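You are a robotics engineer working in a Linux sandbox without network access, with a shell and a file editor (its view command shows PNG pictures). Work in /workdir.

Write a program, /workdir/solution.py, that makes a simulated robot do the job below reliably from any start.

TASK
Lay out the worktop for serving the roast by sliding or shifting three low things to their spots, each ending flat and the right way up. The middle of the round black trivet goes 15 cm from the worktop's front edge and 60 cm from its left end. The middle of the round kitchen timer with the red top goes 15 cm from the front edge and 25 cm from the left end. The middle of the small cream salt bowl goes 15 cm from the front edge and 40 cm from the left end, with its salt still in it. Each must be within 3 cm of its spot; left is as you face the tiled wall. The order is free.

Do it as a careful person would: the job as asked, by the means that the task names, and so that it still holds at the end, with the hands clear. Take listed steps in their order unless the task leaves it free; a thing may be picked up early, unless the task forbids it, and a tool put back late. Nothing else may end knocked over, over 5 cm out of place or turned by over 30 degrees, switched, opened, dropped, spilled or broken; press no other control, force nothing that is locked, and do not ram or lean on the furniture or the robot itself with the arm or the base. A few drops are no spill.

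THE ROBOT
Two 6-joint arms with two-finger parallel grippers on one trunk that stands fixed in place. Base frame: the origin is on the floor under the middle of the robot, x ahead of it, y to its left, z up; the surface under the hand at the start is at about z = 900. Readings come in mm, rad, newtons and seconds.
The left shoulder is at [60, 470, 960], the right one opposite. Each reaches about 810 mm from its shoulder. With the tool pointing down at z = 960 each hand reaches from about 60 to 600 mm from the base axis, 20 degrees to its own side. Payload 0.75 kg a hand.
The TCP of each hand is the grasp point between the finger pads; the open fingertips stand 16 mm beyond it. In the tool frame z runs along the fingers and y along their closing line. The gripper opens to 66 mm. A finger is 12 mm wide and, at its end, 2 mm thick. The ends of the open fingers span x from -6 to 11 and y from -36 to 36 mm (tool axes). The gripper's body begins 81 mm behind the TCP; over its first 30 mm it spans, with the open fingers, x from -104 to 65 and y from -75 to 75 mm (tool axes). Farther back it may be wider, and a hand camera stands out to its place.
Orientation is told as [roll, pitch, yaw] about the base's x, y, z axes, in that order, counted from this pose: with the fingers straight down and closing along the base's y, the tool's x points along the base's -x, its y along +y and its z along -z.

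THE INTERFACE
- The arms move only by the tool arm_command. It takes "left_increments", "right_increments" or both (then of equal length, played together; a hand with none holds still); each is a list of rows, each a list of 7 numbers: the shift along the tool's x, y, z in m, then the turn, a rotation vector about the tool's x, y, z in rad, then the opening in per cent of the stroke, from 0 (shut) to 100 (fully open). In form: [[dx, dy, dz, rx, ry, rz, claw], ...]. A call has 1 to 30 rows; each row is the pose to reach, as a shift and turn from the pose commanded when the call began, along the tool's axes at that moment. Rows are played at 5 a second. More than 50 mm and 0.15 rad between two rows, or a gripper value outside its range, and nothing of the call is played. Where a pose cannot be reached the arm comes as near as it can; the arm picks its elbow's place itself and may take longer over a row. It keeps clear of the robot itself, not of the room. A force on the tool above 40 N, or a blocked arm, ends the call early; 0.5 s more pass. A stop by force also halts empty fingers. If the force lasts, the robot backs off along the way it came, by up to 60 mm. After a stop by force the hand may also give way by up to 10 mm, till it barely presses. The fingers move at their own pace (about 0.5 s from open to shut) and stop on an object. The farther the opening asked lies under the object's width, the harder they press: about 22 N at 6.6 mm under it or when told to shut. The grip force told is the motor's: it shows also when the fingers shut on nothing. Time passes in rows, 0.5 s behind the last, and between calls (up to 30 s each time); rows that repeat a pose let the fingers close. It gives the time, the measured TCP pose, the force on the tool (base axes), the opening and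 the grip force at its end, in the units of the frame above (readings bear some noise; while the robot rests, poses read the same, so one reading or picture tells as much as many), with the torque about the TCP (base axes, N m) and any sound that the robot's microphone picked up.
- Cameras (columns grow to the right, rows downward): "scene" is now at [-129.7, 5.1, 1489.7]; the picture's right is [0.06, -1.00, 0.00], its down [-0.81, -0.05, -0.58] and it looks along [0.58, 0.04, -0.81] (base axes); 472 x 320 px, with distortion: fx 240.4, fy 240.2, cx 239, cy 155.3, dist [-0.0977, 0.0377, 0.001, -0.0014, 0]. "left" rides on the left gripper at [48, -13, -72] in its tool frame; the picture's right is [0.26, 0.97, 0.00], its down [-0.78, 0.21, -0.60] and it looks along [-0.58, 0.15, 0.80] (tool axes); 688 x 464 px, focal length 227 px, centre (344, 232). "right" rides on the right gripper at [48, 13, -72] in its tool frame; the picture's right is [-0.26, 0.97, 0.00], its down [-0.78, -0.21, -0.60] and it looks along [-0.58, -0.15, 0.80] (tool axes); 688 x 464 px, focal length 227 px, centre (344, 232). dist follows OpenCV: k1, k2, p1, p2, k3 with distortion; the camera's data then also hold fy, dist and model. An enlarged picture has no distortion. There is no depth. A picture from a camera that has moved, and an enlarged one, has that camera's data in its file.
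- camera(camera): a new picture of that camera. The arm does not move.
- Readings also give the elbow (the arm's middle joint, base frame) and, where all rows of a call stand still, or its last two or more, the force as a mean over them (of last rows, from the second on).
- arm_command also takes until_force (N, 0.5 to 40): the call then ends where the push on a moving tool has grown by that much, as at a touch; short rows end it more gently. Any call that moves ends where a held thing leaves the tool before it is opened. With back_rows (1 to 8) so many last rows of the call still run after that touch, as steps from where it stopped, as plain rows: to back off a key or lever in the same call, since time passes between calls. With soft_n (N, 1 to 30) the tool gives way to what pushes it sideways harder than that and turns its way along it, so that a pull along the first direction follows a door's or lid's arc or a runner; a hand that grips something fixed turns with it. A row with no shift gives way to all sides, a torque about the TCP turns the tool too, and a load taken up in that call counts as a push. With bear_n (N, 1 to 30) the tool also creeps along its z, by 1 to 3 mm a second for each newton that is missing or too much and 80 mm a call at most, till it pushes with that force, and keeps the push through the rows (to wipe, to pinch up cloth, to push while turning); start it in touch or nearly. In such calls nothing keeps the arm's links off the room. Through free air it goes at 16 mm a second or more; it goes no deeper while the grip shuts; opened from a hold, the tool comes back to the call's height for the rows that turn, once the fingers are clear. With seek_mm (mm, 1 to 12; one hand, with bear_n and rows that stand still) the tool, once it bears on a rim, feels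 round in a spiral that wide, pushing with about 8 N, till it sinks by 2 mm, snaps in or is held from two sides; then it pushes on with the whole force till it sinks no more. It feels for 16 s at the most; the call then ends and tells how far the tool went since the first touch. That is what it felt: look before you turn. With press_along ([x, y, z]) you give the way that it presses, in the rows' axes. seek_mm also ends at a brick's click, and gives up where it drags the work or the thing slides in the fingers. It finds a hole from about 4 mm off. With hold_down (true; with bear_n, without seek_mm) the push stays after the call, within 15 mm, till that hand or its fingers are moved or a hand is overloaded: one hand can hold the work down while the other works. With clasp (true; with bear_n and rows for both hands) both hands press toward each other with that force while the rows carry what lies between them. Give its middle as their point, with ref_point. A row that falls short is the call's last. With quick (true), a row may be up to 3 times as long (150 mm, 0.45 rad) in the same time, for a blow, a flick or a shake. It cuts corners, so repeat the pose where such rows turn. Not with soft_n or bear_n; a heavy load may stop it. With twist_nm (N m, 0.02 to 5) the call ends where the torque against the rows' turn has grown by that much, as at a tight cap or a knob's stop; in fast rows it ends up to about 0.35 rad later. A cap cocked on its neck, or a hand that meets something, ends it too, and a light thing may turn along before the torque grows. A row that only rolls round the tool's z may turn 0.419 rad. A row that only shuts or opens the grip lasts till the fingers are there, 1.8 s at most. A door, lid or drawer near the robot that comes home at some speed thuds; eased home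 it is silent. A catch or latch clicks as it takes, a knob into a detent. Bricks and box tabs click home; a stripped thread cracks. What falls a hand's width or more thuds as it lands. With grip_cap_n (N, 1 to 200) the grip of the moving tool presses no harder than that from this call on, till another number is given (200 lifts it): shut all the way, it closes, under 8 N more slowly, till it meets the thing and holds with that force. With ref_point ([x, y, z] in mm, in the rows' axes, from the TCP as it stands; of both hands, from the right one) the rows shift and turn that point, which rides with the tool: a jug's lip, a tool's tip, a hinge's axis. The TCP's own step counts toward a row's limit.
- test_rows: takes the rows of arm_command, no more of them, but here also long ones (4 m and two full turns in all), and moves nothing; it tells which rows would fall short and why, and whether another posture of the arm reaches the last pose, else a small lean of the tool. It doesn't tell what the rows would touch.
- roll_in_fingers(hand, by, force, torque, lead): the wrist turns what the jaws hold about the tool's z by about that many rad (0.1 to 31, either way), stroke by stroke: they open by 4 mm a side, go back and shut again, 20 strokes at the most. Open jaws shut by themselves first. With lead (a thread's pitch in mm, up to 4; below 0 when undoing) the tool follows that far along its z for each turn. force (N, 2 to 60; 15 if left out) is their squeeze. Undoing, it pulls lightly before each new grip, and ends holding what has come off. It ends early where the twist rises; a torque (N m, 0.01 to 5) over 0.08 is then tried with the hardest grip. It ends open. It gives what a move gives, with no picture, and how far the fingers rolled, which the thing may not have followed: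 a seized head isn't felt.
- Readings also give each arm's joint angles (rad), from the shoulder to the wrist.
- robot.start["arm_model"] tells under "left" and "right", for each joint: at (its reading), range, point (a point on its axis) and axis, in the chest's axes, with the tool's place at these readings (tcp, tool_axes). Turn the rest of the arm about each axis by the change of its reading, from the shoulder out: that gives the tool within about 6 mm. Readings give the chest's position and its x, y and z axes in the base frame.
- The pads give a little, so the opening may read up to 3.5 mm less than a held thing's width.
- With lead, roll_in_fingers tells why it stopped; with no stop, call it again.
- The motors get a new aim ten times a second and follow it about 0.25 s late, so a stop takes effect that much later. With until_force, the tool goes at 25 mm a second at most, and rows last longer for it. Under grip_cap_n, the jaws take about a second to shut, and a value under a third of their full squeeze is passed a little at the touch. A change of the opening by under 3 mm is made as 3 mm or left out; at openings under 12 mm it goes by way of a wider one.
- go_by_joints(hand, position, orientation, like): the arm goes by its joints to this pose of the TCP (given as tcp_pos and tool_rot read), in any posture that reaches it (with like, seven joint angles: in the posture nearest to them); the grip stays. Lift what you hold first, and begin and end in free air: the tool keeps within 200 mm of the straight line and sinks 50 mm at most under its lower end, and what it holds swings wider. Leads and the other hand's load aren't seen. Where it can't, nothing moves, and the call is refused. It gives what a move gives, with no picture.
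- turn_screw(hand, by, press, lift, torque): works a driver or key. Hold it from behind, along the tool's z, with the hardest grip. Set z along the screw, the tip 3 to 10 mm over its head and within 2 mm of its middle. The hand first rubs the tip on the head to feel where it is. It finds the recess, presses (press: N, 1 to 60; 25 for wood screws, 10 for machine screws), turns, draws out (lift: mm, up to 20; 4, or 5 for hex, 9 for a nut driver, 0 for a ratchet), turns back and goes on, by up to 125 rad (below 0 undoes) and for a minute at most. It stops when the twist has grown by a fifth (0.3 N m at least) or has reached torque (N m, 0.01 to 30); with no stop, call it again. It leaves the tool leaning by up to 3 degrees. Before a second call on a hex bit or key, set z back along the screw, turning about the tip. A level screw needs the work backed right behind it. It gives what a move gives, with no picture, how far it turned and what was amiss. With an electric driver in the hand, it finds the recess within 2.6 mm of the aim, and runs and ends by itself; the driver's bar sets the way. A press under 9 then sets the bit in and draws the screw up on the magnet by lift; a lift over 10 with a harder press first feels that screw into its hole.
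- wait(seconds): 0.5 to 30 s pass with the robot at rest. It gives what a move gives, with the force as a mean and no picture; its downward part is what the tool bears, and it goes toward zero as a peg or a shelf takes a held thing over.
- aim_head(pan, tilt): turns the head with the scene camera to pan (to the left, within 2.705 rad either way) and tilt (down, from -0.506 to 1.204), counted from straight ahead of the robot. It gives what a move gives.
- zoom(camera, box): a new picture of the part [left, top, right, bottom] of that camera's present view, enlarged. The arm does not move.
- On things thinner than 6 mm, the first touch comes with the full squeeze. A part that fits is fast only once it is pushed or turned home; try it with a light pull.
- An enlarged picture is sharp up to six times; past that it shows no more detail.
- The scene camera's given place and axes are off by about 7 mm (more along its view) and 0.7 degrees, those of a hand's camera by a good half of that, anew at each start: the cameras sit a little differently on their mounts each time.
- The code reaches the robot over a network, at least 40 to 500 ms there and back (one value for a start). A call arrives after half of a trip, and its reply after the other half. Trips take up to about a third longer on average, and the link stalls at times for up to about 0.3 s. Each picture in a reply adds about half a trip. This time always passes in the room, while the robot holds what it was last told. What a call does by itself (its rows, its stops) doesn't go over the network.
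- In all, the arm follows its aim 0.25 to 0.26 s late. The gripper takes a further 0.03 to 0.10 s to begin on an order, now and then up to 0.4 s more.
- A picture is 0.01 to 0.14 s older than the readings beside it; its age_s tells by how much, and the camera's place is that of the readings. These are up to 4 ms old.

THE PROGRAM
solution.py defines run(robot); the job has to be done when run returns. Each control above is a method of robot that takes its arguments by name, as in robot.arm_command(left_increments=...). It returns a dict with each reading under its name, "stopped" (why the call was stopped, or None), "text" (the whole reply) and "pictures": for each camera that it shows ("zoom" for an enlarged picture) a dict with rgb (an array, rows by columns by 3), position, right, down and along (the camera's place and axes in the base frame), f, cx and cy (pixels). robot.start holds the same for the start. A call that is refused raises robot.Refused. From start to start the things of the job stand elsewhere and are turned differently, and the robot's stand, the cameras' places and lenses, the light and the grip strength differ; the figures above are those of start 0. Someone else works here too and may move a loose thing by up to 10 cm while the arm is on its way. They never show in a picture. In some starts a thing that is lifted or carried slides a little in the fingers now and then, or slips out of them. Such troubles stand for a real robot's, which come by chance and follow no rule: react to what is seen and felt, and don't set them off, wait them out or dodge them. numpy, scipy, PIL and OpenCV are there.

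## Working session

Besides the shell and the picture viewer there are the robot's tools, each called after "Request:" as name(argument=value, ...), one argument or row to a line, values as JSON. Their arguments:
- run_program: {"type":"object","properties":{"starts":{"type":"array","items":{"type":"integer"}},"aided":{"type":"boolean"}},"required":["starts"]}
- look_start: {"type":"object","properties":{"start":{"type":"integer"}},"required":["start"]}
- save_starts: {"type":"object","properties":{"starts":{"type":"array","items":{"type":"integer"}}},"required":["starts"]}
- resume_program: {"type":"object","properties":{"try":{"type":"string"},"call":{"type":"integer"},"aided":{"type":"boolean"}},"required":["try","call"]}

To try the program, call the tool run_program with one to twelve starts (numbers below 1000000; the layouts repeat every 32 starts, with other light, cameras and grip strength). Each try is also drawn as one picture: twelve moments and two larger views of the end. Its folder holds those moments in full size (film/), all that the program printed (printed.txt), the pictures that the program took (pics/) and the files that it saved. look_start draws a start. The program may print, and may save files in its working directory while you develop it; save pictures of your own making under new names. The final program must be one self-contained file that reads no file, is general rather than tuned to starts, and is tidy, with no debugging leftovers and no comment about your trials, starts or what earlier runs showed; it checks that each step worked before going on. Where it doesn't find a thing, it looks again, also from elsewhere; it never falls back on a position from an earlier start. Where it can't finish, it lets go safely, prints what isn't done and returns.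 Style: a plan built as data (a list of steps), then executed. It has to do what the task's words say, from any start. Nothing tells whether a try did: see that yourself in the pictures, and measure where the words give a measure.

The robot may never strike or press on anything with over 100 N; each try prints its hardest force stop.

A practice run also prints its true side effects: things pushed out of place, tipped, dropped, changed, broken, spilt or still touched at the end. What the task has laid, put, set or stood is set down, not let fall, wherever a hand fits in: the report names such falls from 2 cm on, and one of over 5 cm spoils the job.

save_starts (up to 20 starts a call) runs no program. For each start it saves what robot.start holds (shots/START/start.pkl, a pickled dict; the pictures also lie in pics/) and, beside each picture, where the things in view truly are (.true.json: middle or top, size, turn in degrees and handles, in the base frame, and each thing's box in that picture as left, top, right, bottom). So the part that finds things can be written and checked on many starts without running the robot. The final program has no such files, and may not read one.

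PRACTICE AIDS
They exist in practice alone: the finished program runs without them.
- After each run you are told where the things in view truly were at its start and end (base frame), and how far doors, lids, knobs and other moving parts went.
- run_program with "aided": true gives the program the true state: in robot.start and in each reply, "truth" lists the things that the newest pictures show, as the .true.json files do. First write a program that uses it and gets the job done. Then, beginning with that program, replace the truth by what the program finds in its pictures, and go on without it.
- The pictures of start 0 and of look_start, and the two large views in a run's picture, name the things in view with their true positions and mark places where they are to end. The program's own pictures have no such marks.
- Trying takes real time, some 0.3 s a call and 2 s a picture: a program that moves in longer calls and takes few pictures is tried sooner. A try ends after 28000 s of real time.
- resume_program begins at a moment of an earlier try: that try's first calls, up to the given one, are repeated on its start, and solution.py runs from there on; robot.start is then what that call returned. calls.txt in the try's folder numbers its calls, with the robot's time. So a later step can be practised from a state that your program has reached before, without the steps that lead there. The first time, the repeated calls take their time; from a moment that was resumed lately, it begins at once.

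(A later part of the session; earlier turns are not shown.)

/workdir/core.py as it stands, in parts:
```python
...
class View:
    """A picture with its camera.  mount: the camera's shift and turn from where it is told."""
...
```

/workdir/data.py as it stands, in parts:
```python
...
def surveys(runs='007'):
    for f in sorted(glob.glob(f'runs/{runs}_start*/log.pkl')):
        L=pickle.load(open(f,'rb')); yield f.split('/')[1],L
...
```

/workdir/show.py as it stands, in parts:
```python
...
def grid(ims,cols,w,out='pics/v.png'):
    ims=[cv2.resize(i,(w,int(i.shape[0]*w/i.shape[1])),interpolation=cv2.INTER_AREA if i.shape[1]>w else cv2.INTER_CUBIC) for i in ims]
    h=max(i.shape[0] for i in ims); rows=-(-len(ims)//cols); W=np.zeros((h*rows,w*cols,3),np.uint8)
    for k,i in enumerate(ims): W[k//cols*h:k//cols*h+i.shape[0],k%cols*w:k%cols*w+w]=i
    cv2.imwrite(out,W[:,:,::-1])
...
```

View /workdir/pics/v.png

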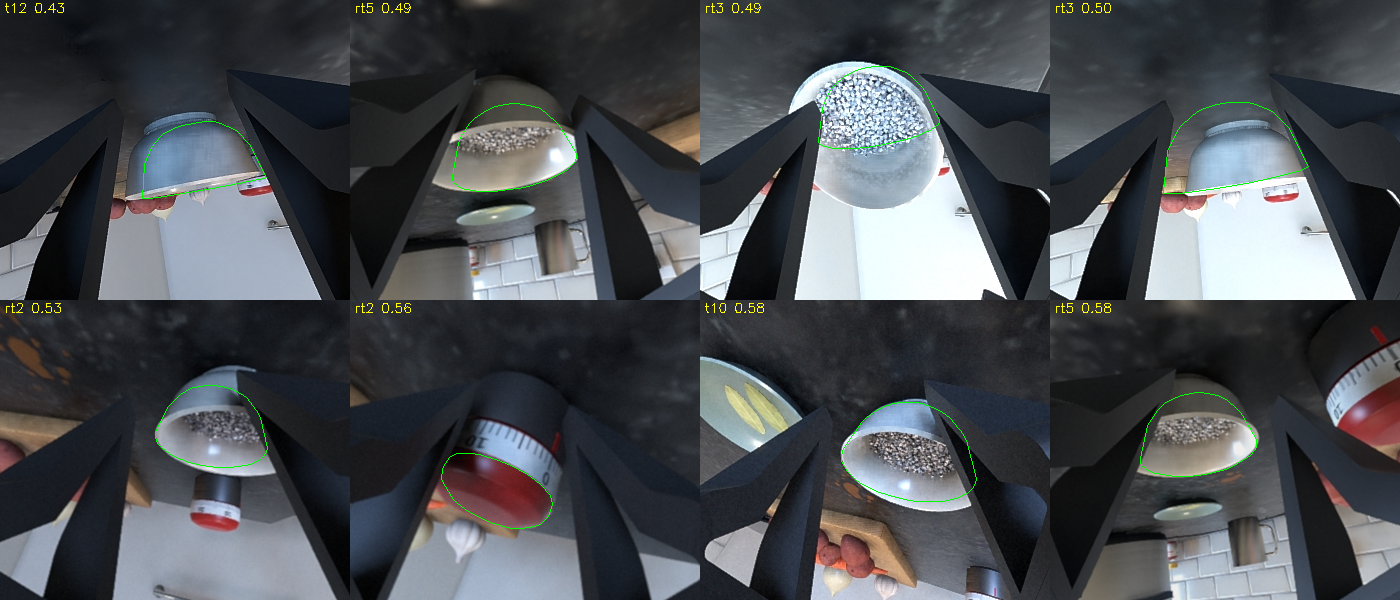

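```bash
cd /workdir; ls; ls src; wc -l src/*; cat build.sh; cat src/a_head.py src/b0_view.py
```

```text
build.sh
core.py
data.py
ev1.py
ev2.py
fric.py
fric2.py
lib0.py
pics
plantest.py
runs
sheet.py
shots
show.py
solution.py
src
start0
tr.py
trace.py
vis.py
a_head.py
b0_view.py
b1_find.py
b2_top.py
b3_cal.py
c_arm.py
d_plan.py
e_job.py
x_aided.py
x_log.py
   72 src/a_head.py
   52 src/b0_view.py
  101 src/b1_find.py
  102 src/b2_top.py
    4 src/b3_cal.py
  168 src/c_arm.py
  126 src/d_plan.py
  199 src/e_job.py
   74 src/x_aided.py
   32 src/x_log.py
  930 total
cd /workdir; cat src/a_head.py src/b0_view.py src/b1_find.py src/b2_top.py src/b3_cal.py src/c_arm.py src/d_plan.py src/e_job.py > core.py
if [ "$1" = final ]; then cp core.py solution.py; else cat core.py src/x_log.py > solution.py; fi
python3 -c "import solution"
"""Slide the timer, the salt bowl and the trivet to their spots on the worktop.

The head camera measures the worktop's edges and finds the things.  A thing is
pushed in straight strokes, cradled between two spread fingers, and is never
lifted.  Lengths are in mm and angles in degrees, in the robot's base frame.
"""
import itertools
import math
from dataclasses import dataclass
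from functools import cached_property

import cv2
import numpy as np
from scipy import ndimage, optimize
from scipy.spatial.transform import Rotation

TOP = 900.0          # height of the worktop
TOLERANCE = 30.0     # what the task allows
CLOSE_ENOUGH = 15.0  # what is aimed for


@dataclass(frozen=True)
class Thing:
    name: str
    radius: float
    height: float
    gap: float      # finger opening that cradles it
    skim: float     # height of the fingertips over the worktop while pushing
    contact: float  # height at which the fingers meet it
    leans: tuple    # forward leans of the fingers, the best first
    rolls: tuple    # sideways leans that still let both fingers meet it
    slews: tuple    # angles between the hand's heading and the stroke


TIMER = Thing("timer", 31.0, 62.0, 42.0, 12.0, 16.0,
              (27, 35, 20, 43, 10), (0, -8, 8, -16, 16), (0, -12, 12, -24, 24))
BOWL = Thing("salt bowl", 41.5, 41.0, 46.0, 11.0, 39.0,
             (12, 20, 3, 30, 40), (0, -8, 8, -16, 16), (0, -12, 12, -24, 24))
TRIVET = Thing("trivet", 90.0, 18.0, 66.0, 6.0, 14.0,
               (15, 24, 6, 33, -5), (0,), (0, -6, 6, -12, 12))
THINGS = (TIMER, BOWL, TRIVET)

# Where the middles go: (from the front edge, from the left end).
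SPOTS = {TIMER: (150.0, 250.0), BOWL: (150.0, 400.0), TRIVET: (150.0, 600.0)}


class Trouble(Exception):
    """A step did not work as planned."""


def unit(v):
    return v / np.linalg.norm(v, axis=-1, keepdims=True)


def heading(degrees):
    a = np.radians(degrees)
    return np.stack([np.cos(a), np.sin(a)], -1)


def bearing(v):
    return np.degrees(np.arctan2(v[..., 1], v[..., 0]))


def wrapped(degrees):
    return (degrees + 180.0) % 360.0 - 180.0


def at_height(xy, z):
    xy = np.asarray(xy, float)
    return np.concatenate([xy, np.broadcast_to(z, xy.shape[:-1])[..., None]], -1)


# ------------------------------------------------------------------- pictures

class View:
    """A picture with its camera.  mount: the camera's shift and turn from where it is told."""

    def __init__(self, picture, mount=(0.0,) * 6):
        self.picture = picture
        self.rgb = picture["rgb"].astype(np.float32)
        self.position, self.axes = self.pose(mount)
        self.focal = np.array([picture["f"], picture.get("fy", picture["f"])])
        self.centre = np.array([picture["cx"], picture["cy"]])
        self.dist = picture.get("dist", np.zeros(5))
        self.size = np.array(self.rgb.shape[1::-1])

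    def pose(self, mount):
        told = np.array([self.picture[k] for k in ("right", "down", "along")], float)
        turn = Rotation.from_rotvec(mount[3:], degrees=True).as_matrix()
        return self.picture["position"] + mount[:3] @ told, turn @ told

    def project(self, points):
        """Pixel positions of points; those behind the camera land far outside."""
        local = (points - self.position) @ self.axes.T
        x, y = np.moveaxis(local[..., :2] / np.maximum(local[..., 2:], 1.0), -1, 0)
        k1, k2, p1, p2, k3 = self.dist
        r = np.minimum(x * x + y * y, 3.0)
        gain = 1 + r * (k1 + r * (k2 + r * k3))
        bent = np.stack([x * gain + 2 * p1 * x * y + p2 * (r + 2 * x * x),
                         y * gain + 2 * p2 * x * y + p1 * (r + 2 * y * y)], -1)
        return bent * self.focal + self.centre

    def read(self, image, pixels):
        """Values of an image of this view at pixel positions; NaN outside it."""
        where = np.moveaxis(pixels[..., ::-1] - 0.5, -1, 0)
        return ndimage.map_coordinates(image, where, order=1, cval=np.nan)

    def sample(self, image, xy, z):
        return self.read(image, self.project(at_height(xy, z)))

    @cached_property
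    def lightness(self):
        """Logarithmic, so that differences do not depend on the light."""
        return np.log(self.rgb.mean(2) + 8)

    @cached_property
    def whiteness(self):
        return np.log(self.rgb.min(2) + 25)

    @cached_property
    def redness(self):
        return 4 * (self.rgb[..., 0] - self.rgb[..., 1:].max(2)) / (self.rgb.sum(2) + 60)
```

```bash
cd /workdir; cat src/b1_find.py src/b2_top.py src/b3_cal.py
```

```text
def lattice(*ranges):
    """All combinations of the given values, one to a row."""
    return np.stack(np.meshgrid(*ranges, indexing="ij"), -1).reshape(-1, len(ranges))


def climb(score, start, steps, rounds=3):
    """Improve parameters on ever finer lattices.  Returns them with their score."""
    moves = lattice(*[np.arange(-2, 3) * step if step else [0.0] for step in steps])
    for _ in range(rounds):
        for _ in range(4):
            values = score(start + moves)
            k = values.argmax()
            start = start + moves[k]
            if not moves[k].any():
                break
        moves = moves / 2.5
    return start, values[k]


# The coloured part of the timer and of the bowl, as circles: (radius, height).
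PROFILES = {TIMER: ((30, 48), (30, 53), (28, 57), (20, 62)),
            BOWL: ((23, 0), (31, 7), (37, 18), (41.5, 40))}
OUTWARD = heading(np.arange(0, 360, 9))


def outline_match(view, thing, feet, spread):
    """How much of the thing's outline shows, if it stood with its foot at these points."""
    image = view.redness if thing is TIMER else view.whiteness
    shape = np.vstack([at_height(r * OUTWARD, float(z)) for r, z in PROFILES[thing]])
    values = []
    for some in np.array_split(feet, 1 + len(feet) // 500):
        pixels = view.project(some[:, None] + shape)
        edge = np.take_along_axis(pixels, (pixels @ OUTWARD.T).argmax(1)[..., None], 1)
        width = np.maximum(spread * np.ptp(edge[..., 0], axis=1), 1.0)[:, None, None] * OUTWARD
        step = view.read(image, edge - width) - view.read(image, edge + width)
        values.append(np.tanh(np.nan_to_num(step).clip(0) ** 2 / 0.3).mean(1))
    return np.concatenate(values)


def find_by_outline(view, thing, feet, vertical=0.0):
    """The best place for the timer or the bowl among these, with its score."""
    values = outline_match(view, thing, feet, 0.08)
    rough, _ = climb(lambda p: outline_match(view, thing, p, 0.04), feet[values.argmax()], (2, 2, vertical), 1)
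    foot, _ = climb(lambda p: outline_match(view, thing, p, 0.012), rough, (1, 1, vertical / 2), 2)
    return foot, outline_match(view, thing, foot[None], 0.04)[0]


BAR_PITCH = 20.4
RING = 86.0  # radius of the middle of the trivet's ring
GRATE = TOP + 16.0


def trivet_ribs():
    """Points along the middle of the trivet's bars and ring, and the way across each."""
    bars = lattice(np.arange(-72, 73, 12.0), np.arange(-3, 4) * BAR_PITCH)
    bars = bars[np.linalg.norm(bars, axis=1) < 76]
    ring = heading(np.arange(0, 360, 7.5))
    return np.vstack([bars, RING * ring]), np.vstack([np.tile((0.0, 1.0), (len(bars), 1)), ring])


def trivet_match(view, poses):
    """How well bars and ring stand out, for rows of (x, y, turn)."""
    points, across = (p @ (1, 1j) for p in trivet_ribs())
    turn = np.exp(1j * np.radians(poses[:, 2:]))
    lines = poses[:, :1] + 1j * poses[:, 1:2] + turn * (points + np.array([-8, 0, 8])[:, None, None] * across)
    before, on, after = view.sample(view.lightness, np.stack([lines.real, lines.imag], -1), GRATE)
    return np.tanh(np.nan_to_num(on - (before + after) / 2) / 0.25).mean(1)


def find_trivet(view, low, high):
    """The best place for the trivet's middle in a rectangle, with its score."""
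    cell, reach = 2.0, 50
    xs, ys = (np.arange(a - reach * cell, b + reach * cell, cell) for a, b in zip(low, high))
    flat = view.sample(view.lightness, lattice(xs, ys), GRATE).reshape(len(xs), -1)
    flat = np.nan_to_num(flat, nan=np.nanmedian(flat)).astype(np.float32)
    ribs = np.tanh((flat - cv2.GaussianBlur(flat, (0, 0), 3)) / 0.1)
    near = lattice(*[np.arange(-reach, reach + 1) * cell] * 2).reshape(2 * reach + 1, -1, 2)
    radius = np.linalg.norm(near, axis=2)
    guesses = []
    for turn in range(0, 180, 6):
        bars = np.cos(2 * np.pi * near @ heading(turn + 90) / BAR_PITCH) * (radius < 77)
        ring = 1.5 * np.cos(np.pi * (radius - RING) / 9) * (np.abs(radius - RING) < 9)
        fit = cv2.matchTemplate(ribs, (bars + ring).astype(np.float32), cv2.TM_CCORR)
        i, j = np.unravel_index(fit.argmax(), fit.shape)
        guesses.append((fit[i, j], xs[i + reach], ys[j + reach], turn))
    pose, value = climb(lambda p: trivet_match(view, p), np.array(max(guesses)[1:]), (1.2, 1.2, 1.5), 2)
    return pose[:2], value


def find(view, thing, candidates):
    """The best place for a thing among these places on the worktop, with its score."""
    if thing is TRIVET:
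        return find_trivet(view, candidates.min(0), candidates.max(0))
    foot, value = find_by_outline(view, thing, at_height(candidates, TOP))
    return foot[:2], value


def around(place, reach):
    return place + lattice(*[np.arange(-reach, reach + 1, 4.0)] * 2)


# ---------------------------------------------------------------- the worktop

SLAB = 32.0  # thickness of the worktop


def find_edge(view, z, anchors, along, inward, span, slants):
    """Points on the best straight border that has dark behind it; None if there is none.

    The border is sought on the plane at height z, through each anchor and at each slant.
    """
    def contrast(points, near, deep):
        outside = view.sample(view.lightness, points - near * inward, z)
        inside = [view.sample(view.lightness, points + d * inward, z) for d in deep]
        return np.nan_to_num(outside - np.max(inside, 0))

    lines = anchors[:, None, None] + heading(bearing(along) + slants)[:, None] * span[:, None]
    support = np.tanh(contrast(lines, 5, (5, 15, 30)).clip(0) / 0.25).mean(2)
    line = lines[np.unravel_index(support.argmax(), support.shape)]
    shifts = np.arange(-7, 7.1, 0.25)
    steps = contrast(line[:, None] + shifts[:, None] * inward, 2, (2,))
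    sharp = steps.max(1) > max(0.06, 0.4 * np.percentile(steps.max(1), 70))
    if support.max() < 0.5 or sharp.mean() < 0.4:
        return None
    return (line + shifts[steps.argmax(1), None] * inward)[sharp]


def fit_line(points, along):
    line = cv2.fitLine(points.astype(np.float32), cv2.DIST_WELSCH, 1.5, 0.01, 0.001).ravel().astype(float)
    return line[2:], line[:2] * np.sign(line[:2] @ along)


class Worktop:
    """The worktop's front left corner and axes, and what else stands on it."""

    CELL = 4.0
    SIZE = np.array([480.0, 1280.0])  # the part that is looked at: depth and length

    def __init__(self, corner, leftward):
        self.corner = corner
        self.axes = np.array([(leftward[1], -leftward[0]), -leftward])  # inward, rightward
        self.cells = self.place(lattice(*[np.arange(0, n, self.CELL) for n in self.SIZE]))
        self.shape = tuple((self.SIZE / self.CELL).astype(int))
        self.distance = np.full(self.shape, np.inf)

    @classmethod
    def measure(cls, view):
        """The worktop as its edges show in this picture, or None."""
        ahead, left = np.eye(2)
        edge = find_edge(view, TOP - SLAB, lattice(np.arange(170, 420, 3.0), [0.0]), left, ahead,
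                         np.arange(-450, 300, 8.0), np.arange(-8, 8.1, 0.4))
        if edge is None:
            return None
        front, leftward = fit_line(edge, left)
        inward = np.array([leftward[1], -leftward[0]])
        anchors = front + 130 * inward + np.arange(150, 850, 3.0)[:, None] * leftward
        edge = find_edge(view, TOP, anchors, inward, -leftward,
                         np.arange(-115, 130, 4.0), np.arange(-2, 2.1, 0.5))
        if edge is None:
            return None
        return cls(front + np.median((edge - front) @ leftward) * leftward, leftward)

    def place(self, measures):
        """The point at (distance from the front edge, distance from the left end)."""
        return self.corner + np.asarray(measures) @ self.axes

    def measures(self, xy):
        return (xy - self.corner) @ self.axes.T

    def depth(self, xy):
        return self.measures(xy)[..., 0]

    def inside(self, xy):
        return self.measures(xy).min(-1)

    def search_area(self):
        return self.place(lattice(np.arange(15, 340, 6.0), np.arange(20, 1150, 6.0)))

    def see_clutter(self, view, places):
        """Note all that is brighter or more colourful than the worktop, bar the three things."""
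        colour = np.ptp(view.rgb, axis=2) / (view.rgb.mean(2) + 30)
        light, tint = (view.sample(image, self.cells, TOP + 15).reshape(self.shape)
                       for image in (view.lightness, colour))
        known = np.zeros(view.rgb.shape[:2], np.uint8)
        for thing, xy in places.items():
            rim = xy + (thing.radius + 6) * OUTWARD
            pixels = view.project(np.vstack([at_height(rim, TOP), at_height(rim, TOP + thing.height)]))
            cv2.fillConvexPoly(known, cv2.convexHull(pixels.astype(np.int32)), 1)
        odd = (light > np.nanmedian(light) + 0.75) | (tint > np.nanmedian(tint) + 0.2)
        odd &= view.sample(known.astype(float), self.cells, TOP + 15).reshape(self.shape) == 0
        odd &= (self.measures(self.cells) > (170, 10)).all(1).reshape(self.shape)
        blobs, count = ndimage.label(ndimage.binary_opening(odd, np.ones((5, 5))))
        clutter = np.zeros(self.shape, np.uint8)
        for k in range(1, count + 1):
            cv2.fillConvexPoly(clutter, cv2.convexHull(np.argwhere(blobs == k)[:, ::-1].astype(np.int32)), 1)
        clutter[-1] = 1
        self.distance = self.CELL * ndimage.distance_transform_edt(clutter == 0)

    def clutter_distance(self, xy):
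        cell = np.clip(np.rint(self.measures(xy) / self.CELL), 0, np.array(self.shape) - 1).astype(int)
        return self.distance[cell[..., 0], cell[..., 1]]


def calibrate_mount(views):
    return np.zeros(6)
```

```bash
cd /workdir; cat src/c_arm.py src/d_plan.py
```

```text
# ------------------------------------------------------------------- the arms

TOOL_DOWN = np.diag([-1.0, 1.0, -1.0])
FULL_GAP = 66.0
HOVER = 85.0  # how far over its working height the hand travels
SLACK = np.array([0.7, 1.9, 1.1])  # friction: how far the aim turns back before waist, shoulder, elbow do
CUBE = lattice(*[(-1.0, 1.0)] * 3)
PARKED = {"left": (260.0, 480.0, 1110.0), "right": (260.0, -520.0, 1110.0)}


def tool_axes(angles):
    """Tool axes (as columns) for rows of (heading, forward lean, sideways lean)."""
    angles = np.asarray(angles, float) * (1, -1, 1)
    return Rotation.from_euler("ZYX", angles, degrees=True).as_matrix() @ TOOL_DOWN


def leading_edges(gap):
    """Tip and root of the edge with which each finger pushes, in tool axes."""
    return np.array([[(-6, s * gap / 2, 16), (-27, s * (gap / 2 + 10), -48)] for s in (-1, 1)])


def hand_outline(gap):
    """Points on the fingers, the gripper's body and its camera, in tool axes."""
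    points = []
    for side, k in itertools.product((-1, 1), np.linspace(0, 1, 7)):
        for x, out in itertools.product((-6 - 21 * k, 6 + 32 * k), (0, 3 + 21 * k)):
            points.append((x, side * (gap / 2 + out), 16 - 60 * k))
    points += itertools.product((38, 60), (-25, 0, 25), (-60, -84))
    points += itertools.product((-35, 35), (-76, -38, 0, 38, 76), (-66, -100))
    points += itertools.product((-104, 65), (-30, 30), (-85, -130))
    points += itertools.product((-35, 35), (-35, 35), (-230,))
    return np.array(points, float)


class Arm:
    """One arm: what it can reach, and moves that are checked against the readings."""

    def __init__(self, body, side):
        self.body, self.side = body, side
        model = body.readings["arm_model"][side]
        joints = np.array(model["point"])
        chest = np.array(body.readings["chest position"])
        self.shoulder = chest + joints[1]
        self.upper = np.linalg.norm(joints[3] - joints[1])
        self.fore = np.linalg.norm(joints[5] - joints[3])
        self.hand = np.linalg.norm(model["tcp"] - joints[5])
        self.bend_limit, self.twist_limit = np.degrees([model["range"][5][1], model["range"][6][1]])
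        self.gap = FULL_GAP
        self.lead = np.zeros(3)  # how far each joint's aim is ahead of it, within its slack

    @property
    def tcp(self):
        return np.array(self.body.readings[self.side + "_tcp_pos"])

    @property
    def axes(self):
        turn = Rotation.from_euler("xyz", self.body.readings[self.side + "_tool_rot"])
        return turn.as_matrix() @ TOOL_DOWN

    @property
    def wrist(self):
        return self.tcp - self.hand * self.axes[:, 2]

    def elbow(self, wrist):
        """Where the elbow is when the wrist is at these points."""
        span = wrist - self.shoulder
        length = np.linalg.norm(span, axis=-1, keepdims=True)
        along = span / length
        up = unit((0, 0, 1) - along * along[..., 2:])
        ahead = (length ** 2 + self.upper ** 2 - self.fore ** 2) / (2 * length)
        return self.shoulder + along * ahead + up * np.sqrt(np.maximum(self.upper ** 2 - ahead ** 2, 0))

    def reaches(self, tcp, axes):
        """Which of these poses lie well inside the range of the joints."""
        fingers = axes[..., 2]
        wrist = tcp - self.hand * fingers
        span, forearm = wrist - self.shoulder, unit(wrist - self.elbow(wrist))
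        bend = np.degrees(np.arccos((forearm * fingers).sum(-1)))
        hinge = unit(np.cross(forearm, fingers))
        twist = np.degrees(np.arccos(np.clip((hinge * axes[..., 1]).sum(-1), -1, 1)))
        swing = np.abs(wrapped(bearing(axes[..., 1]) - 90 - bearing(span)))
        return ((np.linalg.norm(span, axis=-1) < self.upper + self.fore - 20)
                & (np.linalg.norm(span[..., :2], axis=-1) > 170)
                & (bend > 20) & (bend < self.bend_limit - 6)
                & (np.maximum(twist, swing) < self.twist_limit - 12))

    def hides(self, view, points):
        """The share of these points that this arm may cover in a picture."""
        mask = np.zeros(view.rgb.shape[:2], np.uint8)
        outline = hand_outline(self.gap)
        for part in (outline[:, 2] > -70, (outline[:, 2] < -55) & (outline[:, 0] > -50), outline[:, 2] < -80):
            pixels = view.project(self.tcp + outline[part] @ self.axes.T)
            cv2.fillConvexPoly(mask, cv2.convexHull(pixels.astype(np.int32)), 1)
        for a, b in itertools.pairwise((self.shoulder, self.elbow(self.wrist), self.wrist)):
            pixels = view.project(np.vstack([a + 40 * CUBE, b + 40 * CUBE]))
            cv2.fillConvexPoly(mask, cv2.convexHull(pixels.astype(np.int32)), 1)
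        return float(np.nan_to_num(view.read(mask.astype(float), view.project(points)), nan=1.0).mean())

    def _state(self, tcp, axes):
        """The wrist's place and the tool's angles, with the heading that the wrist can take."""
        wrist = tcp - self.hand * axes[:, 2]
        angles = Rotation.from_matrix(axes @ TOOL_DOWN).as_euler("ZYX", degrees=True) * (1, -1, 1)
        outward = bearing(wrist - self.shoulder)
        angles[0] = outward + wrapped(angles[0] - outward)
        return np.concatenate([wrist, angles])

    def _joints(self, wrist):
        """Angles of waist, shoulder and elbow that put the wrist here, with their axes and pivots."""
        elbow = self.elbow(wrist)
        outward = at_height(unit((wrist - self.shoulder)[:2]), 0.0)
        hinge = np.cross((0, 0, 1), outward)
        upper, fore = (math.atan2(link @ outward, link[2]) for link in (elbow - self.shoulder, wrist - elbow))
        angles = np.degrees([math.atan2(outward[1], outward[0]), upper, fore - upper])
        return angles, np.array([(0, 0, 1), hinge, hinge]), np.array([self.shoulder, self.shoulder, elbow])

    def _play(self, states):
        """One call through these states.  Joints that turn back get their slack added."""
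        here, frame = self.tcp, self.axes
        before = self._joints(self.wrist)[0]
        after, hinges, pivots = self._joints(states[-1, :3])
        last_bit = (after - self._joints(states[-2, :3])[0]) * len(states) if len(states) > 1 else after - before
        way = np.sign(last_bit) * (np.abs(last_bit) > 0.1)
        extra = np.where(way, way * SLACK / 2 - self.lead, 0)
        rows = []
        for k, state in enumerate(states):
            aim = tool_axes(state[3:])
            tcp = state[:3] + self.hand * aim[:, 2]
            lead = np.radians(extra) * (1 if len(states) < 6 else (k + 1) / len(states))
            shift = frame.T @ (tcp + lead @ np.cross(hinges, tcp - pivots) - here) / 1000
            spin = Rotation.from_matrix(frame.T @ Rotation.from_rotvec(lead @ hinges).as_matrix() @ aim)
            rows.append([*shift.tolist(), *spin.as_rotvec().tolist(), 100 * self.gap / FULL_GAP])
        reply = self.body.call("arm_command", **{self.side + "_increments": rows})
        if reply["stopped"]:
            self.lead = np.zeros(3)
            raise Trouble(f"the {self.side} arm was stopped: {reply['stopped']}")
        now = self._joints(self.wrist)[0]
        self.lead = np.clip(self.lead + extra + after - now, -SLACK / 2, SLACK / 2)

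    def move(self, tcp, axes, step=6.0):
        """Head for a pose, with the wrist on a straight line, in rows of this length."""
        first, last = self._state(self.tcp, self.axes), self._state(tcp, axes)
        turn = np.radians(np.abs(last - first)[3:].sum())
        way = max(np.linalg.norm(tcp - self.tcp), np.linalg.norm((last - first)[:3]))
        count = max(1, math.ceil(way / step), math.ceil(turn / 0.1))
        if count < 6:
            count = max(count, math.ceil(way / 10), math.ceil(turn / 0.04))
        states = np.linspace(first, last, count + 1)[1:]
        for part in np.array_split(states, math.ceil(count / 26)):
            self._play(part)

    def go(self, tcp, axes, within, step=28.0):
        """Go to a pose through free air, and correct what the soft joints leave."""
        for _ in range(4):
            self.move(tcp, axes, step)
            if np.linalg.norm(self.tcp - tcp) < within:
                return
        if np.linalg.norm(self.tcp - tcp) > within + 8:
            raise Trouble(f"the {self.side} arm did not get where it was sent")

    def park(self):
        """Rise clear of the things, then leave the head camera's view."""
        home = np.array(PARKED[self.side])
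        if self.tcp[2] < TOP + HOVER + 10:
            self.go(at_height(self.tcp[:2], TOP + HOVER + 25), self.axes, within=15.0, step=15.0)
        if np.linalg.norm(self.tcp - home) > 40:
            self.go(home, tool_axes((0, 0, 0)), within=30.0)


# ------------------------------------------------------------ planning strokes

RUN_UP = 12.0      # gap between fingers and thing when the hand comes down
MIN_CLEAR = 5.0    # least distance that is kept from everything else
GOOD_CLEAR = 25.0  # distance that is kept where there is room
FRONT_STRIP = 275.0  # the back of a worktop holds tall things that may be hard to see
CLUTTER_HEIGHT = 55.0


@dataclass
class Stroke:
    thing: Thing
    arm: Arm
    start: np.ndarray   # the thing's middle before and after
    end: np.ndarray
    axes: np.ndarray    # the tool's axes
    offset: np.ndarray  # the TCP, from the cradled thing's foot
    back: float         # how far short of that the hand comes down
    cost: float

    @property
    def way(self):
        return unit(self.end - self.start)

    def tcp(self, middle, back=0.0, up=0.0):
        return at_height(middle - back * self.way, TOP + up) + self.offset


def cradle_offsets(thing, axes):
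    """Where the TCP is, from the thing's foot, when both fingers touch the thing."""
    edges = np.einsum("nij,fej->nfei", axes, leading_edges(thing.gap))
    tips, roots = edges[:, :, 0], edges[:, :, 1]
    lift = thing.skim - tips[..., 2].min(1)
    share = (thing.contact - lift[:, None] - tips[..., 2]) / (roots - tips)[..., 2]
    touch = (tips + np.clip(share, 0, 1)[..., None] * (roots - tips))[..., :2]
    chord = touch[:, 1] - touch[:, 0]
    ahead = np.sqrt(thing.radius ** 2 - (chord ** 2).sum(1, keepdims=True) / 4)
    middle = touch.mean(1) + ahead * unit(chord)[:, ::-1] * (1, -1)
    return at_height(-middle, lift)


class Planner:
    """Chooses arm, hand pose and way for pushing one thing past everything else."""

    def __init__(self, arms, worktop, places, thing):
        self.arms, self.worktop, self.thing = arms, worktop, thing
        self.others = {other: xy for other, xy in places.items() if other is not thing}
        self.start = places[thing]
        self.outline = hand_outline(thing.gap)
        self.styles = np.array(list(itertools.product(thing.slews, thing.leans, thing.rolls)), float)
        rank = np.array([thing.leans.index(lean) for lean in self.styles[:, 1]])
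        self.style_cost = (0.25 * np.abs(self.styles[:, 0]) / max(thing.slews)
                           + 0.06 * rank + 0.015 * np.abs(self.styles[:, 2]))

    def clearance(self, points):
        """How far these points are from the other things and from the clutter."""
        xy, height = points[..., :2], points[..., 2] - TOP
        clear = np.maximum(self.worktop.clutter_distance(xy), height - CLUTTER_HEIGHT)
        for other, place in self.others.items():
            beside = np.linalg.norm(xy - place, axis=-1) - other.radius
            clear = np.minimum(clear, np.maximum(beside, height - other.height))
        return clear

    def path_clearance(self, start, end):
        """The room that the pushed thing has, beyond what it lacks where it stands."""
        path = np.linspace(start, end, 25)
        clear = np.minimum(self.clearance(at_height(path, TOP)), self.worktop.inside(path))
        clear -= self.thing.radius
        allowed = np.minimum(clear[0] - 2 + 0.15 * np.linalg.norm(path - start, axis=1), GOOD_CLEAR)
        return float(np.min(np.where(clear >= allowed, GOOD_CLEAR, clear)))

    def run_ups(self, hands, way):
        """How far each hand has to stand back to come down clear of the thing."""
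        ahead, aside = hands[..., :2] @ way, hands[..., :2] @ (-way[1], way[0])
        reach = (self.thing.radius + RUN_UP) ** 2 - aside ** 2
        low = (hands[..., 2] < self.thing.height + 10) & (reach > 0)
        return np.where(low, ahead + np.sqrt(np.abs(reach)), RUN_UP).max(1)

    def stroke(self, start, end):
        """The best straight stroke between two places, or None."""
        length = np.linalg.norm(end - start)
        room = self.path_clearance(start, end)
        if length < 3 or room < MIN_CLEAR:
            return None
        way = (end - start) / length
        axes = tool_axes(self.styles + (bearing(way), 0, 0))
        offsets = cradle_offsets(self.thing, axes)
        hands = np.einsum("nij,pj->npi", axes, self.outline) + offsets[:, None]
        backs = self.run_ups(hands, way)
        shares = np.linspace(0, 1, 3 + int(length / 20))
        paths = at_height(start + (shares * (length + backs[:, None]) - backs[:, None])[..., None] * way, TOP)
        ends = (paths[:, [0, -1]] + offsets[:, None]).swapaxes(0, 1)
        best = None
        for arm in self.arms:
            usable = np.flatnonzero(arm.reaches(np.concatenate([ends, ends + (0, 0, HOVER)]), axes).all(0))
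            if not len(usable):
                continue
            swept = hands[usable, None] + paths[usable, :, None]
            clear = np.minimum(self.clearance(swept).min((1, 2)), room)
            depth = self.worktop.depth(swept[..., :2]).max((1, 2))
            cost = (1 + length / 500 + self.style_cost[usable]
                    + 3 * np.clip(1 - clear / GOOD_CLEAR, 0, 1) ** 2
                    + np.maximum(depth - FRONT_STRIP, 0) / 20)
            cost[clear < MIN_CLEAR] = np.inf
            if cost.min() < (best.cost if best else np.inf):
                k = usable[cost.argmin()]
                best = Stroke(self.thing, arm, start, end, axes[k], offsets[k], backs[k], cost.min())
        return best

    def route(self, goal):
        """The best list of one or two strokes to the goal; empty if there is none."""
        direct = self.stroke(self.start, goal)
        best, best_cost = ([direct], direct.cost) if direct else ([], np.inf)
        legs = itertools.product((40, 70, 110, 160, 220), np.arange(0, 360, 15) + bearing(goal - self.start))
        vias = [self.start + reach * heading(angle) for reach, angle in legs]
        for via in sorted(vias, key=lambda p: np.linalg.norm(p - self.start) + np.linalg.norm(p - goal)):
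            rest = np.linalg.norm(via - goal)
            if 2 + (np.linalg.norm(via - self.start) + rest) / 500 >= best_cost:
                break
            first = self.stroke(self.start, via) if rest > 35 else None
            second = self.stroke(via, goal) if first and first.cost + 1 < best_cost else None
            if second and first.cost + second.cost < best_cost:
                best, best_cost = [first, second], first.cost + second.cost
        return best
```

```bash
cd /workdir; cat src/e_job.py src/x_log.py
```

```text
# -------------------------------------------------------------------- the job

SURE = 0.7  # score from which a thing counts as found, upright, in a free search
DESCENT = (HOVER, 62.0, 48.0, 36.0, 24.0, 12.0, 0.0)
PACE = 16.0  # length of one step of a push


class Body:
    """The robot, with its latest readings."""

    def __init__(self, robot):
        self.robot = robot
        self.readings = dict(robot.start)
        self.mount = np.zeros(6)

    def call(self, control, **arguments):
        try:
            reply = getattr(self.robot, control)(**arguments)
        except self.robot.Refused as refusal:
            raise Trouble(f"{control} was refused: {refusal}") from refusal
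        self.readings.update(reply)
        return reply

    def view(self, camera="scene"):
        picture = self.call("camera", camera=camera)["pictures"][camera]
        return View(picture, self.mount) if camera == "scene" else View(picture)

    def aim(self, pan, tilt):
        self.call("aim_head", pan=float(pan), tilt=float(tilt))


class Push:
    """One stroke, carried out under the eyes of the head's and the hand's camera."""

    def __init__(self, job, stroke):
        self.job, self.stroke = job, stroke
        self.arm, self.thing = stroke.arm, stroke.thing
        self.shift = np.zeros(2)  # the thing's place by the arm, less its place by the head camera

    def cradle(self):
        """The place of a thing that touches both fingers, by the arm's readings."""
        return (self.arm.tcp - self.stroke.offset)[:2]

    def seen_by_head(self, view, thing, expected, reach):
        """The thing's place near the expected one; None while the arm covers it."""
        covered = self.arm.hides(view, at_height(expected + 0.9 * thing.radius * OUTWARD, TOP + thing.height))
        place, value = find(view, thing, around(expected, reach))
        if value > 0.55 and np.linalg.norm(place - expected) < reach + 4:
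            return place
        if covered < 0.25:
            raise Trouble(f"the {thing.name} is not where it should be")
        return None

    def seen_by_hand(self, expected, reach):
        """The place of the timer or the bowl before the fingers, by the arm's readings."""
        feet = at_height(expected, TOP) + lattice(*[np.arange(-reach, reach + 1, 5.0)] * 2, (-10, -5, 0, 5, 10))
        foot, value = find_by_outline(self.job.body.view(self.arm.side), self.thing, feet, vertical=2.0)
        if value < 0.35 or np.linalg.norm(foot[:2] - expected) > reach + 4:
            raise Trouble(f"the {self.thing.name} is not before the fingers")
        return foot[:2]

    def watch(self, expected, reach):
        """Make sure that nothing else has moved, and tell where the head sees the thing."""
        view = self.job.body.view()
        for other, place in self.job.places.items():
            if other is not self.thing:
                self.seen_by_head(view, other, place, 8)
        return self.seen_by_head(view, self.thing, expected, reach)

    def come_down(self):
        stroke = self.stroke
        self.arm.gap = self.thing.gap
        self.arm.go(stroke.tcp(stroke.start, stroke.back, HOVER), stroke.axes, within=8.0)
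        for up in DESCENT:
            if up < HOVER:
                self.arm.go(stroke.tcp(stroke.start + self.shift, stroke.back, up), stroke.axes, 5.0, step=6.0)
            self.watch(stroke.start, 8)
            if self.thing in PROFILES:
                self.shift = self.seen_by_hand(stroke.start + self.shift, 25 if up == HOVER else 10) - stroke.start

    def step(self, xy):
        """Move the cradle to this place, and keep the fingertips at their height."""
        target = self.stroke.tcp(xy)
        for _ in range(4):
            self.arm.move(target, self.stroke.axes)
            if abs(self.arm.tcp[2] - target[2]) < 4:
                return
        self.arm.move(self.arm.tcp + (0, 0, 25), self.stroke.axes)
        raise Trouble("the fingers do not keep their height")

    def drive(self):
        stroke, way = self.stroke, self.stroke.way
        aside = np.array([-way[1], way[0]])
        for _ in range(10 + int(np.linalg.norm(stroke.end - stroke.start) / 10)):
            rest = stroke.end + self.shift - self.cradle()
            if rest @ way < 2:
                return
            gap = (stroke.start + self.shift - self.cradle()) @ way
            ahead = min(PACE if gap < 0 else PACE / 2, rest @ way)
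            sideways = np.clip(rest @ aside / (rest @ way), -0.25, 0.25)
            self.step(self.cradle() + ahead * (way + sideways * aside))
            gap = (stroke.start + self.shift - self.cradle()) @ way
            if gap > -4:
                continue
            seen = self.watch(self.cradle() - self.shift, 20)
            if seen is None and self.thing in PROFILES:
                self.seen_by_hand(self.cradle(), 15)
            elif seen is not None and (seen - stroke.start) @ way > 4:
                self.shift = self.cradle() - seen
        raise Trouble(f"the {self.thing.name} does not get to the end of its stroke")

    def run(self):
        self.come_down()
        try:
            self.drive()
        finally:
            clear = self.arm.tcp - at_height((self.stroke.back + 4) * self.stroke.way, -5.0)
            self.arm.move(clear, self.stroke.axes)


class Job:
    """The steps that a plan is made of."""

    def __init__(self, robot):
        self.body = Body(robot)
        self.arms = [Arm(self.body, side) for side in ("left", "right")]
        self.worktop = None
        self.places = {}

    def clear_hands(self):
        for arm in self.arms:
            arm.park()

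    def calibrate(self):
        views = []
        for pan in (0.65, -0.65):
            self.body.aim(pan, 1.18)
            views.append(self.body.view())
        self.body.mount = calibrate_mount(views)

    def measure_worktop(self):
        for pan in (0.2, 0.45, 0.0):
            self.body.aim(pan, 0.9)
            self.worktop = Worktop.measure(self.body.view())
            if self.worktop:
                return
        raise Trouble("the worktop's edges were not found")

    def aim_at_work(self, turn=0.0):
        middle = self.worktop.place((150, 560))
        self.body.aim(math.atan2(middle[1], middle[0] + 130) + turn, 0.88)

    def survey(self):
        """Find the three things afresh, with the hands out of the way."""
        self.clear_hands()
        self.places = {}
        for turn in (0.0, -0.3, 0.3):
            self.aim_at_work(turn)
            view = self.body.view()
            for thing in set(THINGS) - set(self.places):
                place, value = find(view, thing, self.worktop.search_area())
                if value > SURE:
                    self.places[thing] = place
            if turn == 0.0:
                self.worktop.see_clutter(view, self.places)
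            if len(self.places) == len(THINGS):
                break

    def miss(self, thing):
        if thing not in self.places:
            return math.inf
        return np.linalg.norm(self.places[thing] - self.worktop.place(SPOTS[thing]))

    def slide(self, thing):
        for _ in range(6):
            if self.miss(thing) < CLOSE_ENOUGH:
                return
            if thing not in self.places:
                raise Trouble(f"the {thing.name} was not found")
            route = Planner(self.arms, self.worktop, self.places, thing).route(self.worktop.place(SPOTS[thing]))
            if not route:
                raise Trouble(f"there is no free way for the {thing.name}")
            try:
                Push(self, route[0]).run()
            except Trouble as trouble:
                print(f"Looking again: {trouble}.")
            self.survey()


def run(robot):
    job = Job(robot)
    job.clear_hands(); job.calibrate(); job.measure_worktop(); job.survey()
    for _ in range(2):
        for thing in THINGS:
            try:
                job.slide(thing)
            except Trouble as trouble:
                print(trouble)
    print([round(job.miss(t)) for t in THINGS if t in job.places])


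# ---- development logging
import pickle, sys
LOG=[]; NOTES=[]; TRUE={}
_run=run; _call=Body.call
def call(self,control,**k):
    r=_call(self,control,**k)
    for t in r.get('truth',[]): TRUE[t['name']]=t
    f=sys._getframe(1); st=[]
    while f: st.append(f.f_code.co_name); f=f.f_back
    tag=[n for n in st if n in('park','come_down','drive','run','calibrate','measure_worktop','survey','check')][0]
    LOG.append(dict(name=control,tag=tag,args=k,pics=r.get('pictures',{}),mount=self.mount,read={a:b for a,b in self.readings.items() if a not in('pictures','truth','arm_model')},true=dict(TRUE)))
    return r
Body.call=call
def spy(cls,name,fn):
    old=getattr(cls,name) if cls else globals()[name]
    def new(*a,**k):
        i=len(LOG); r=None
        try:
            r=old(*a,**k); return r
        finally: NOTES.append((name,i,len(LOG),fn(r,*a,**k)))
    setattr(cls,name,new) if cls else globals().__setitem__(name,new)
spy(None,'find',lambda r,v,t,c:(t.name,len(c),r))
spy(None,'find_by_outline',lambda r,v,t,f,vertical=0:(t.name,vertical,r))
spy(Arm,'hides',lambda r,*a:r)
spy(Arm,'move',lambda r,s,tcp,axes,step=6:(s.side,tcp,s.tcp,step))
spy(Push,'run',lambda r,s:dict(thing=s.thing.name,side=s.arm.side,start=s.stroke.start,end=s.stroke.end,cost=s.stroke.cost,back=s.stroke.back,offset=s.stroke.offset,shift=s.shift,ang=s.arm._state(s.stroke.tcp(s.stroke.start),s.stroke.axes)[3:]))
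spy(Job,'survey',lambda r,s:dict(places={t.name:p for t,p in s.places.items()},corner=s.worktop.corner,axes=s.worktop.axes,dist=s.worktop.distance.astype(np.float16)))
def run(robot):
    try: _run(robot)
    finally: pickle.dump((LOG,NOTES),open('log.pkl','wb'))
```

```bash
cd /workdir; cat tr.py data.py show.py ev2.py; ls runs; ls runs/007* | head -30; ls shots
```

```text
import json,glob,pickle,sys
import numpy as np
def truth(s):
    T={}
    for c in ('scene','left','right'):
        for t in json.load(open(f'shots/{s}/pics/000_{c}.true.json'))['things']:
            T.setdefault((t['name'],tuple(t['centre'])),t)
    return T
if __name__=='__main__':
  for s in range(24):
    T=truth(s)
    d=pickle.load(open(f'shots/{s}/start.pkl','rb'))
    print(s,d['left_tcp_pos'],d['right_tcp_pos'],d['head pan, tilt'],d['pictures']['scene']['position'],d['pictures']['scene']['rgb'].shape,d['pictures']['left']['rgb'].shape)
    for n in ('kitchen timer','salt bowl','trivet','herb dish','wooden board','top drawer unit drawer','heat dial'):
        for k,t in T.items():
            if k[0]==n: print('    ',n,t['centre'],t.get('size'),t.get('yaw'),t.get('handles'))
    print('     others',sorted(set(k[0] for k in T)-{'kitchen timer','salt bowl','trivet','herb dish','wooden board','top drawer unit drawer','heat dial'}))
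import pickle,numpy as np,glob
from tr import truth
def surveys(runs='007'):
    for f in sorted(glob.glob(f'runs/{runs}_start*/log.pkl')):
        L=pickle.load(open(f,'rb')); yield f.split('/')[1],L
def shots():
    for s in range(24):
        d=pickle.load(open(f'shots/{s}/start.pkl','rb')); yield s,d,{k[0]:t for k,t in truth(s).items()}
import pickle,sys,numpy as np,cv2
def grid(ims,cols,w,out='pics/v.png'):
    ims=[cv2.resize(i,(w,int(i.shape[0]*w/i.shape[1])),interpolation=cv2.INTER_AREA if i.shape[1]>w else cv2.INTER_CUBIC) for i in ims]
    h=max(i.shape[0] for i in ims); rows=-(-len(ims)//cols); W=np.zeros((h*rows,w*cols,3),np.uint8)
    for k,i in enumerate(ims): W[k//cols*h:k//cols*h+i.shape[0],k%cols*w:k%cols*w+w]=i
    cv2.imwrite(out,W[:,:,::-1])
def lab(im,t):
    im=im.copy(); cv2.putText(im,t,(4,int(im.shape[1]/28)),0,im.shape[1]/800,(255,255,0),1); return im
from core import *; from data import *; from show import *
np.set_printoptions(suppress=True,linewidth=200,precision=0)
NM={'timer':('kitchen timer',TIMER),'salt bowl':('salt bowl',BOWL),'trivet':('trivet',TRIVET)}
ims=[]
for n,L in surveys():
    out=n[-3:]
    for e in L:
        k=e['tag'].split(' ',1)
        if k[0] in('hover','low','end') and k[1]!='trivet' and e['pics'] and 'scene' not in e['pics']:
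            tn,t=NM[k[1]]; v=View(list(e['pics'].values())[0]); c=np.array(e['true'][tn]['centre'][:2])
            feet=at_height(c,TOP)+lattice(*[np.arange(-25,26,5.)]*2,(-10,-5,0,5,10))
            f,val=find_by_outline(v,t,feet,2.); out+=f" {k[0][0]}{k[1][0]}{(f-at_height(c,TOP)).round().astype(int).tolist()}{val:.2f}".replace(', ',',')
            im=v.rgb.astype(np.uint8); px=v.project(f+np.vstack([at_height(r*OUTWARD,float(z)) for r,z in PROFILES[t]])); cv2.polylines(im,[cv2.convexHull(px.astype(np.int32))],True,(0,255,0),1)
            ims.append((val,lab(im[100:400,170:520],f'{n[-3:]} {val:.2f}')))
    print(out[:230])
ims.sort(key=lambda a:a[0]); grid([i for _,i in ims[:8]],4,350)
002_start1
004_start0
005_start0
006_start0
007_start1
007_start10
007_start12
007_start17
007_start2
007_start3
007_start5
007_start8
runs/007_start1:
calls.txt
film
film.png
log.pkl
pics
printed.txt
solution.py

runs/007_start10:
calls.txt
film
film.png
log.pkl
pics
printed.txt
solution.py

runs/007_start12:
calls.txt
film
film.png
log.pkl
pics
printed.txt
solution.py

runs/007_start17:
calls.txt
film
0
1
10
11
12
13
14
15
16
17
18
19
2
20
21
22
23
3
4
5
6
7
8
9
```

View /workdir/start0/pics/000_scene.png

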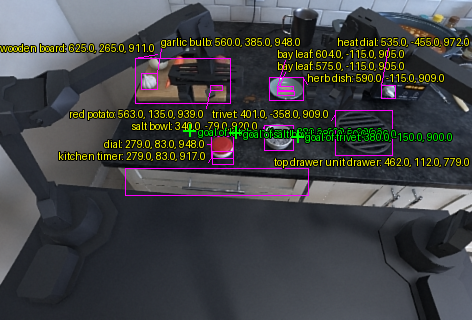

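```bash
cd /workdir; cat > ev3.py <<'E'
from core import *; from data import *; from show import *
ims=[]
for n,L in surveys():
    for e in L:
        k=e['tag'].split(' ',1)
        if k[0] in('low','end') and k[1]=='salt bowl' and e['pics'] and 'scene' not in e['pics']:
            v=View(list(e['pics'].values())[0]); ims.append(lab(v.rgb.astype(np.uint8),n[-3:]+k[0]))
grid(ims[:12],4,380)
E
python3 ev3.py
```

```text
(no output)
```

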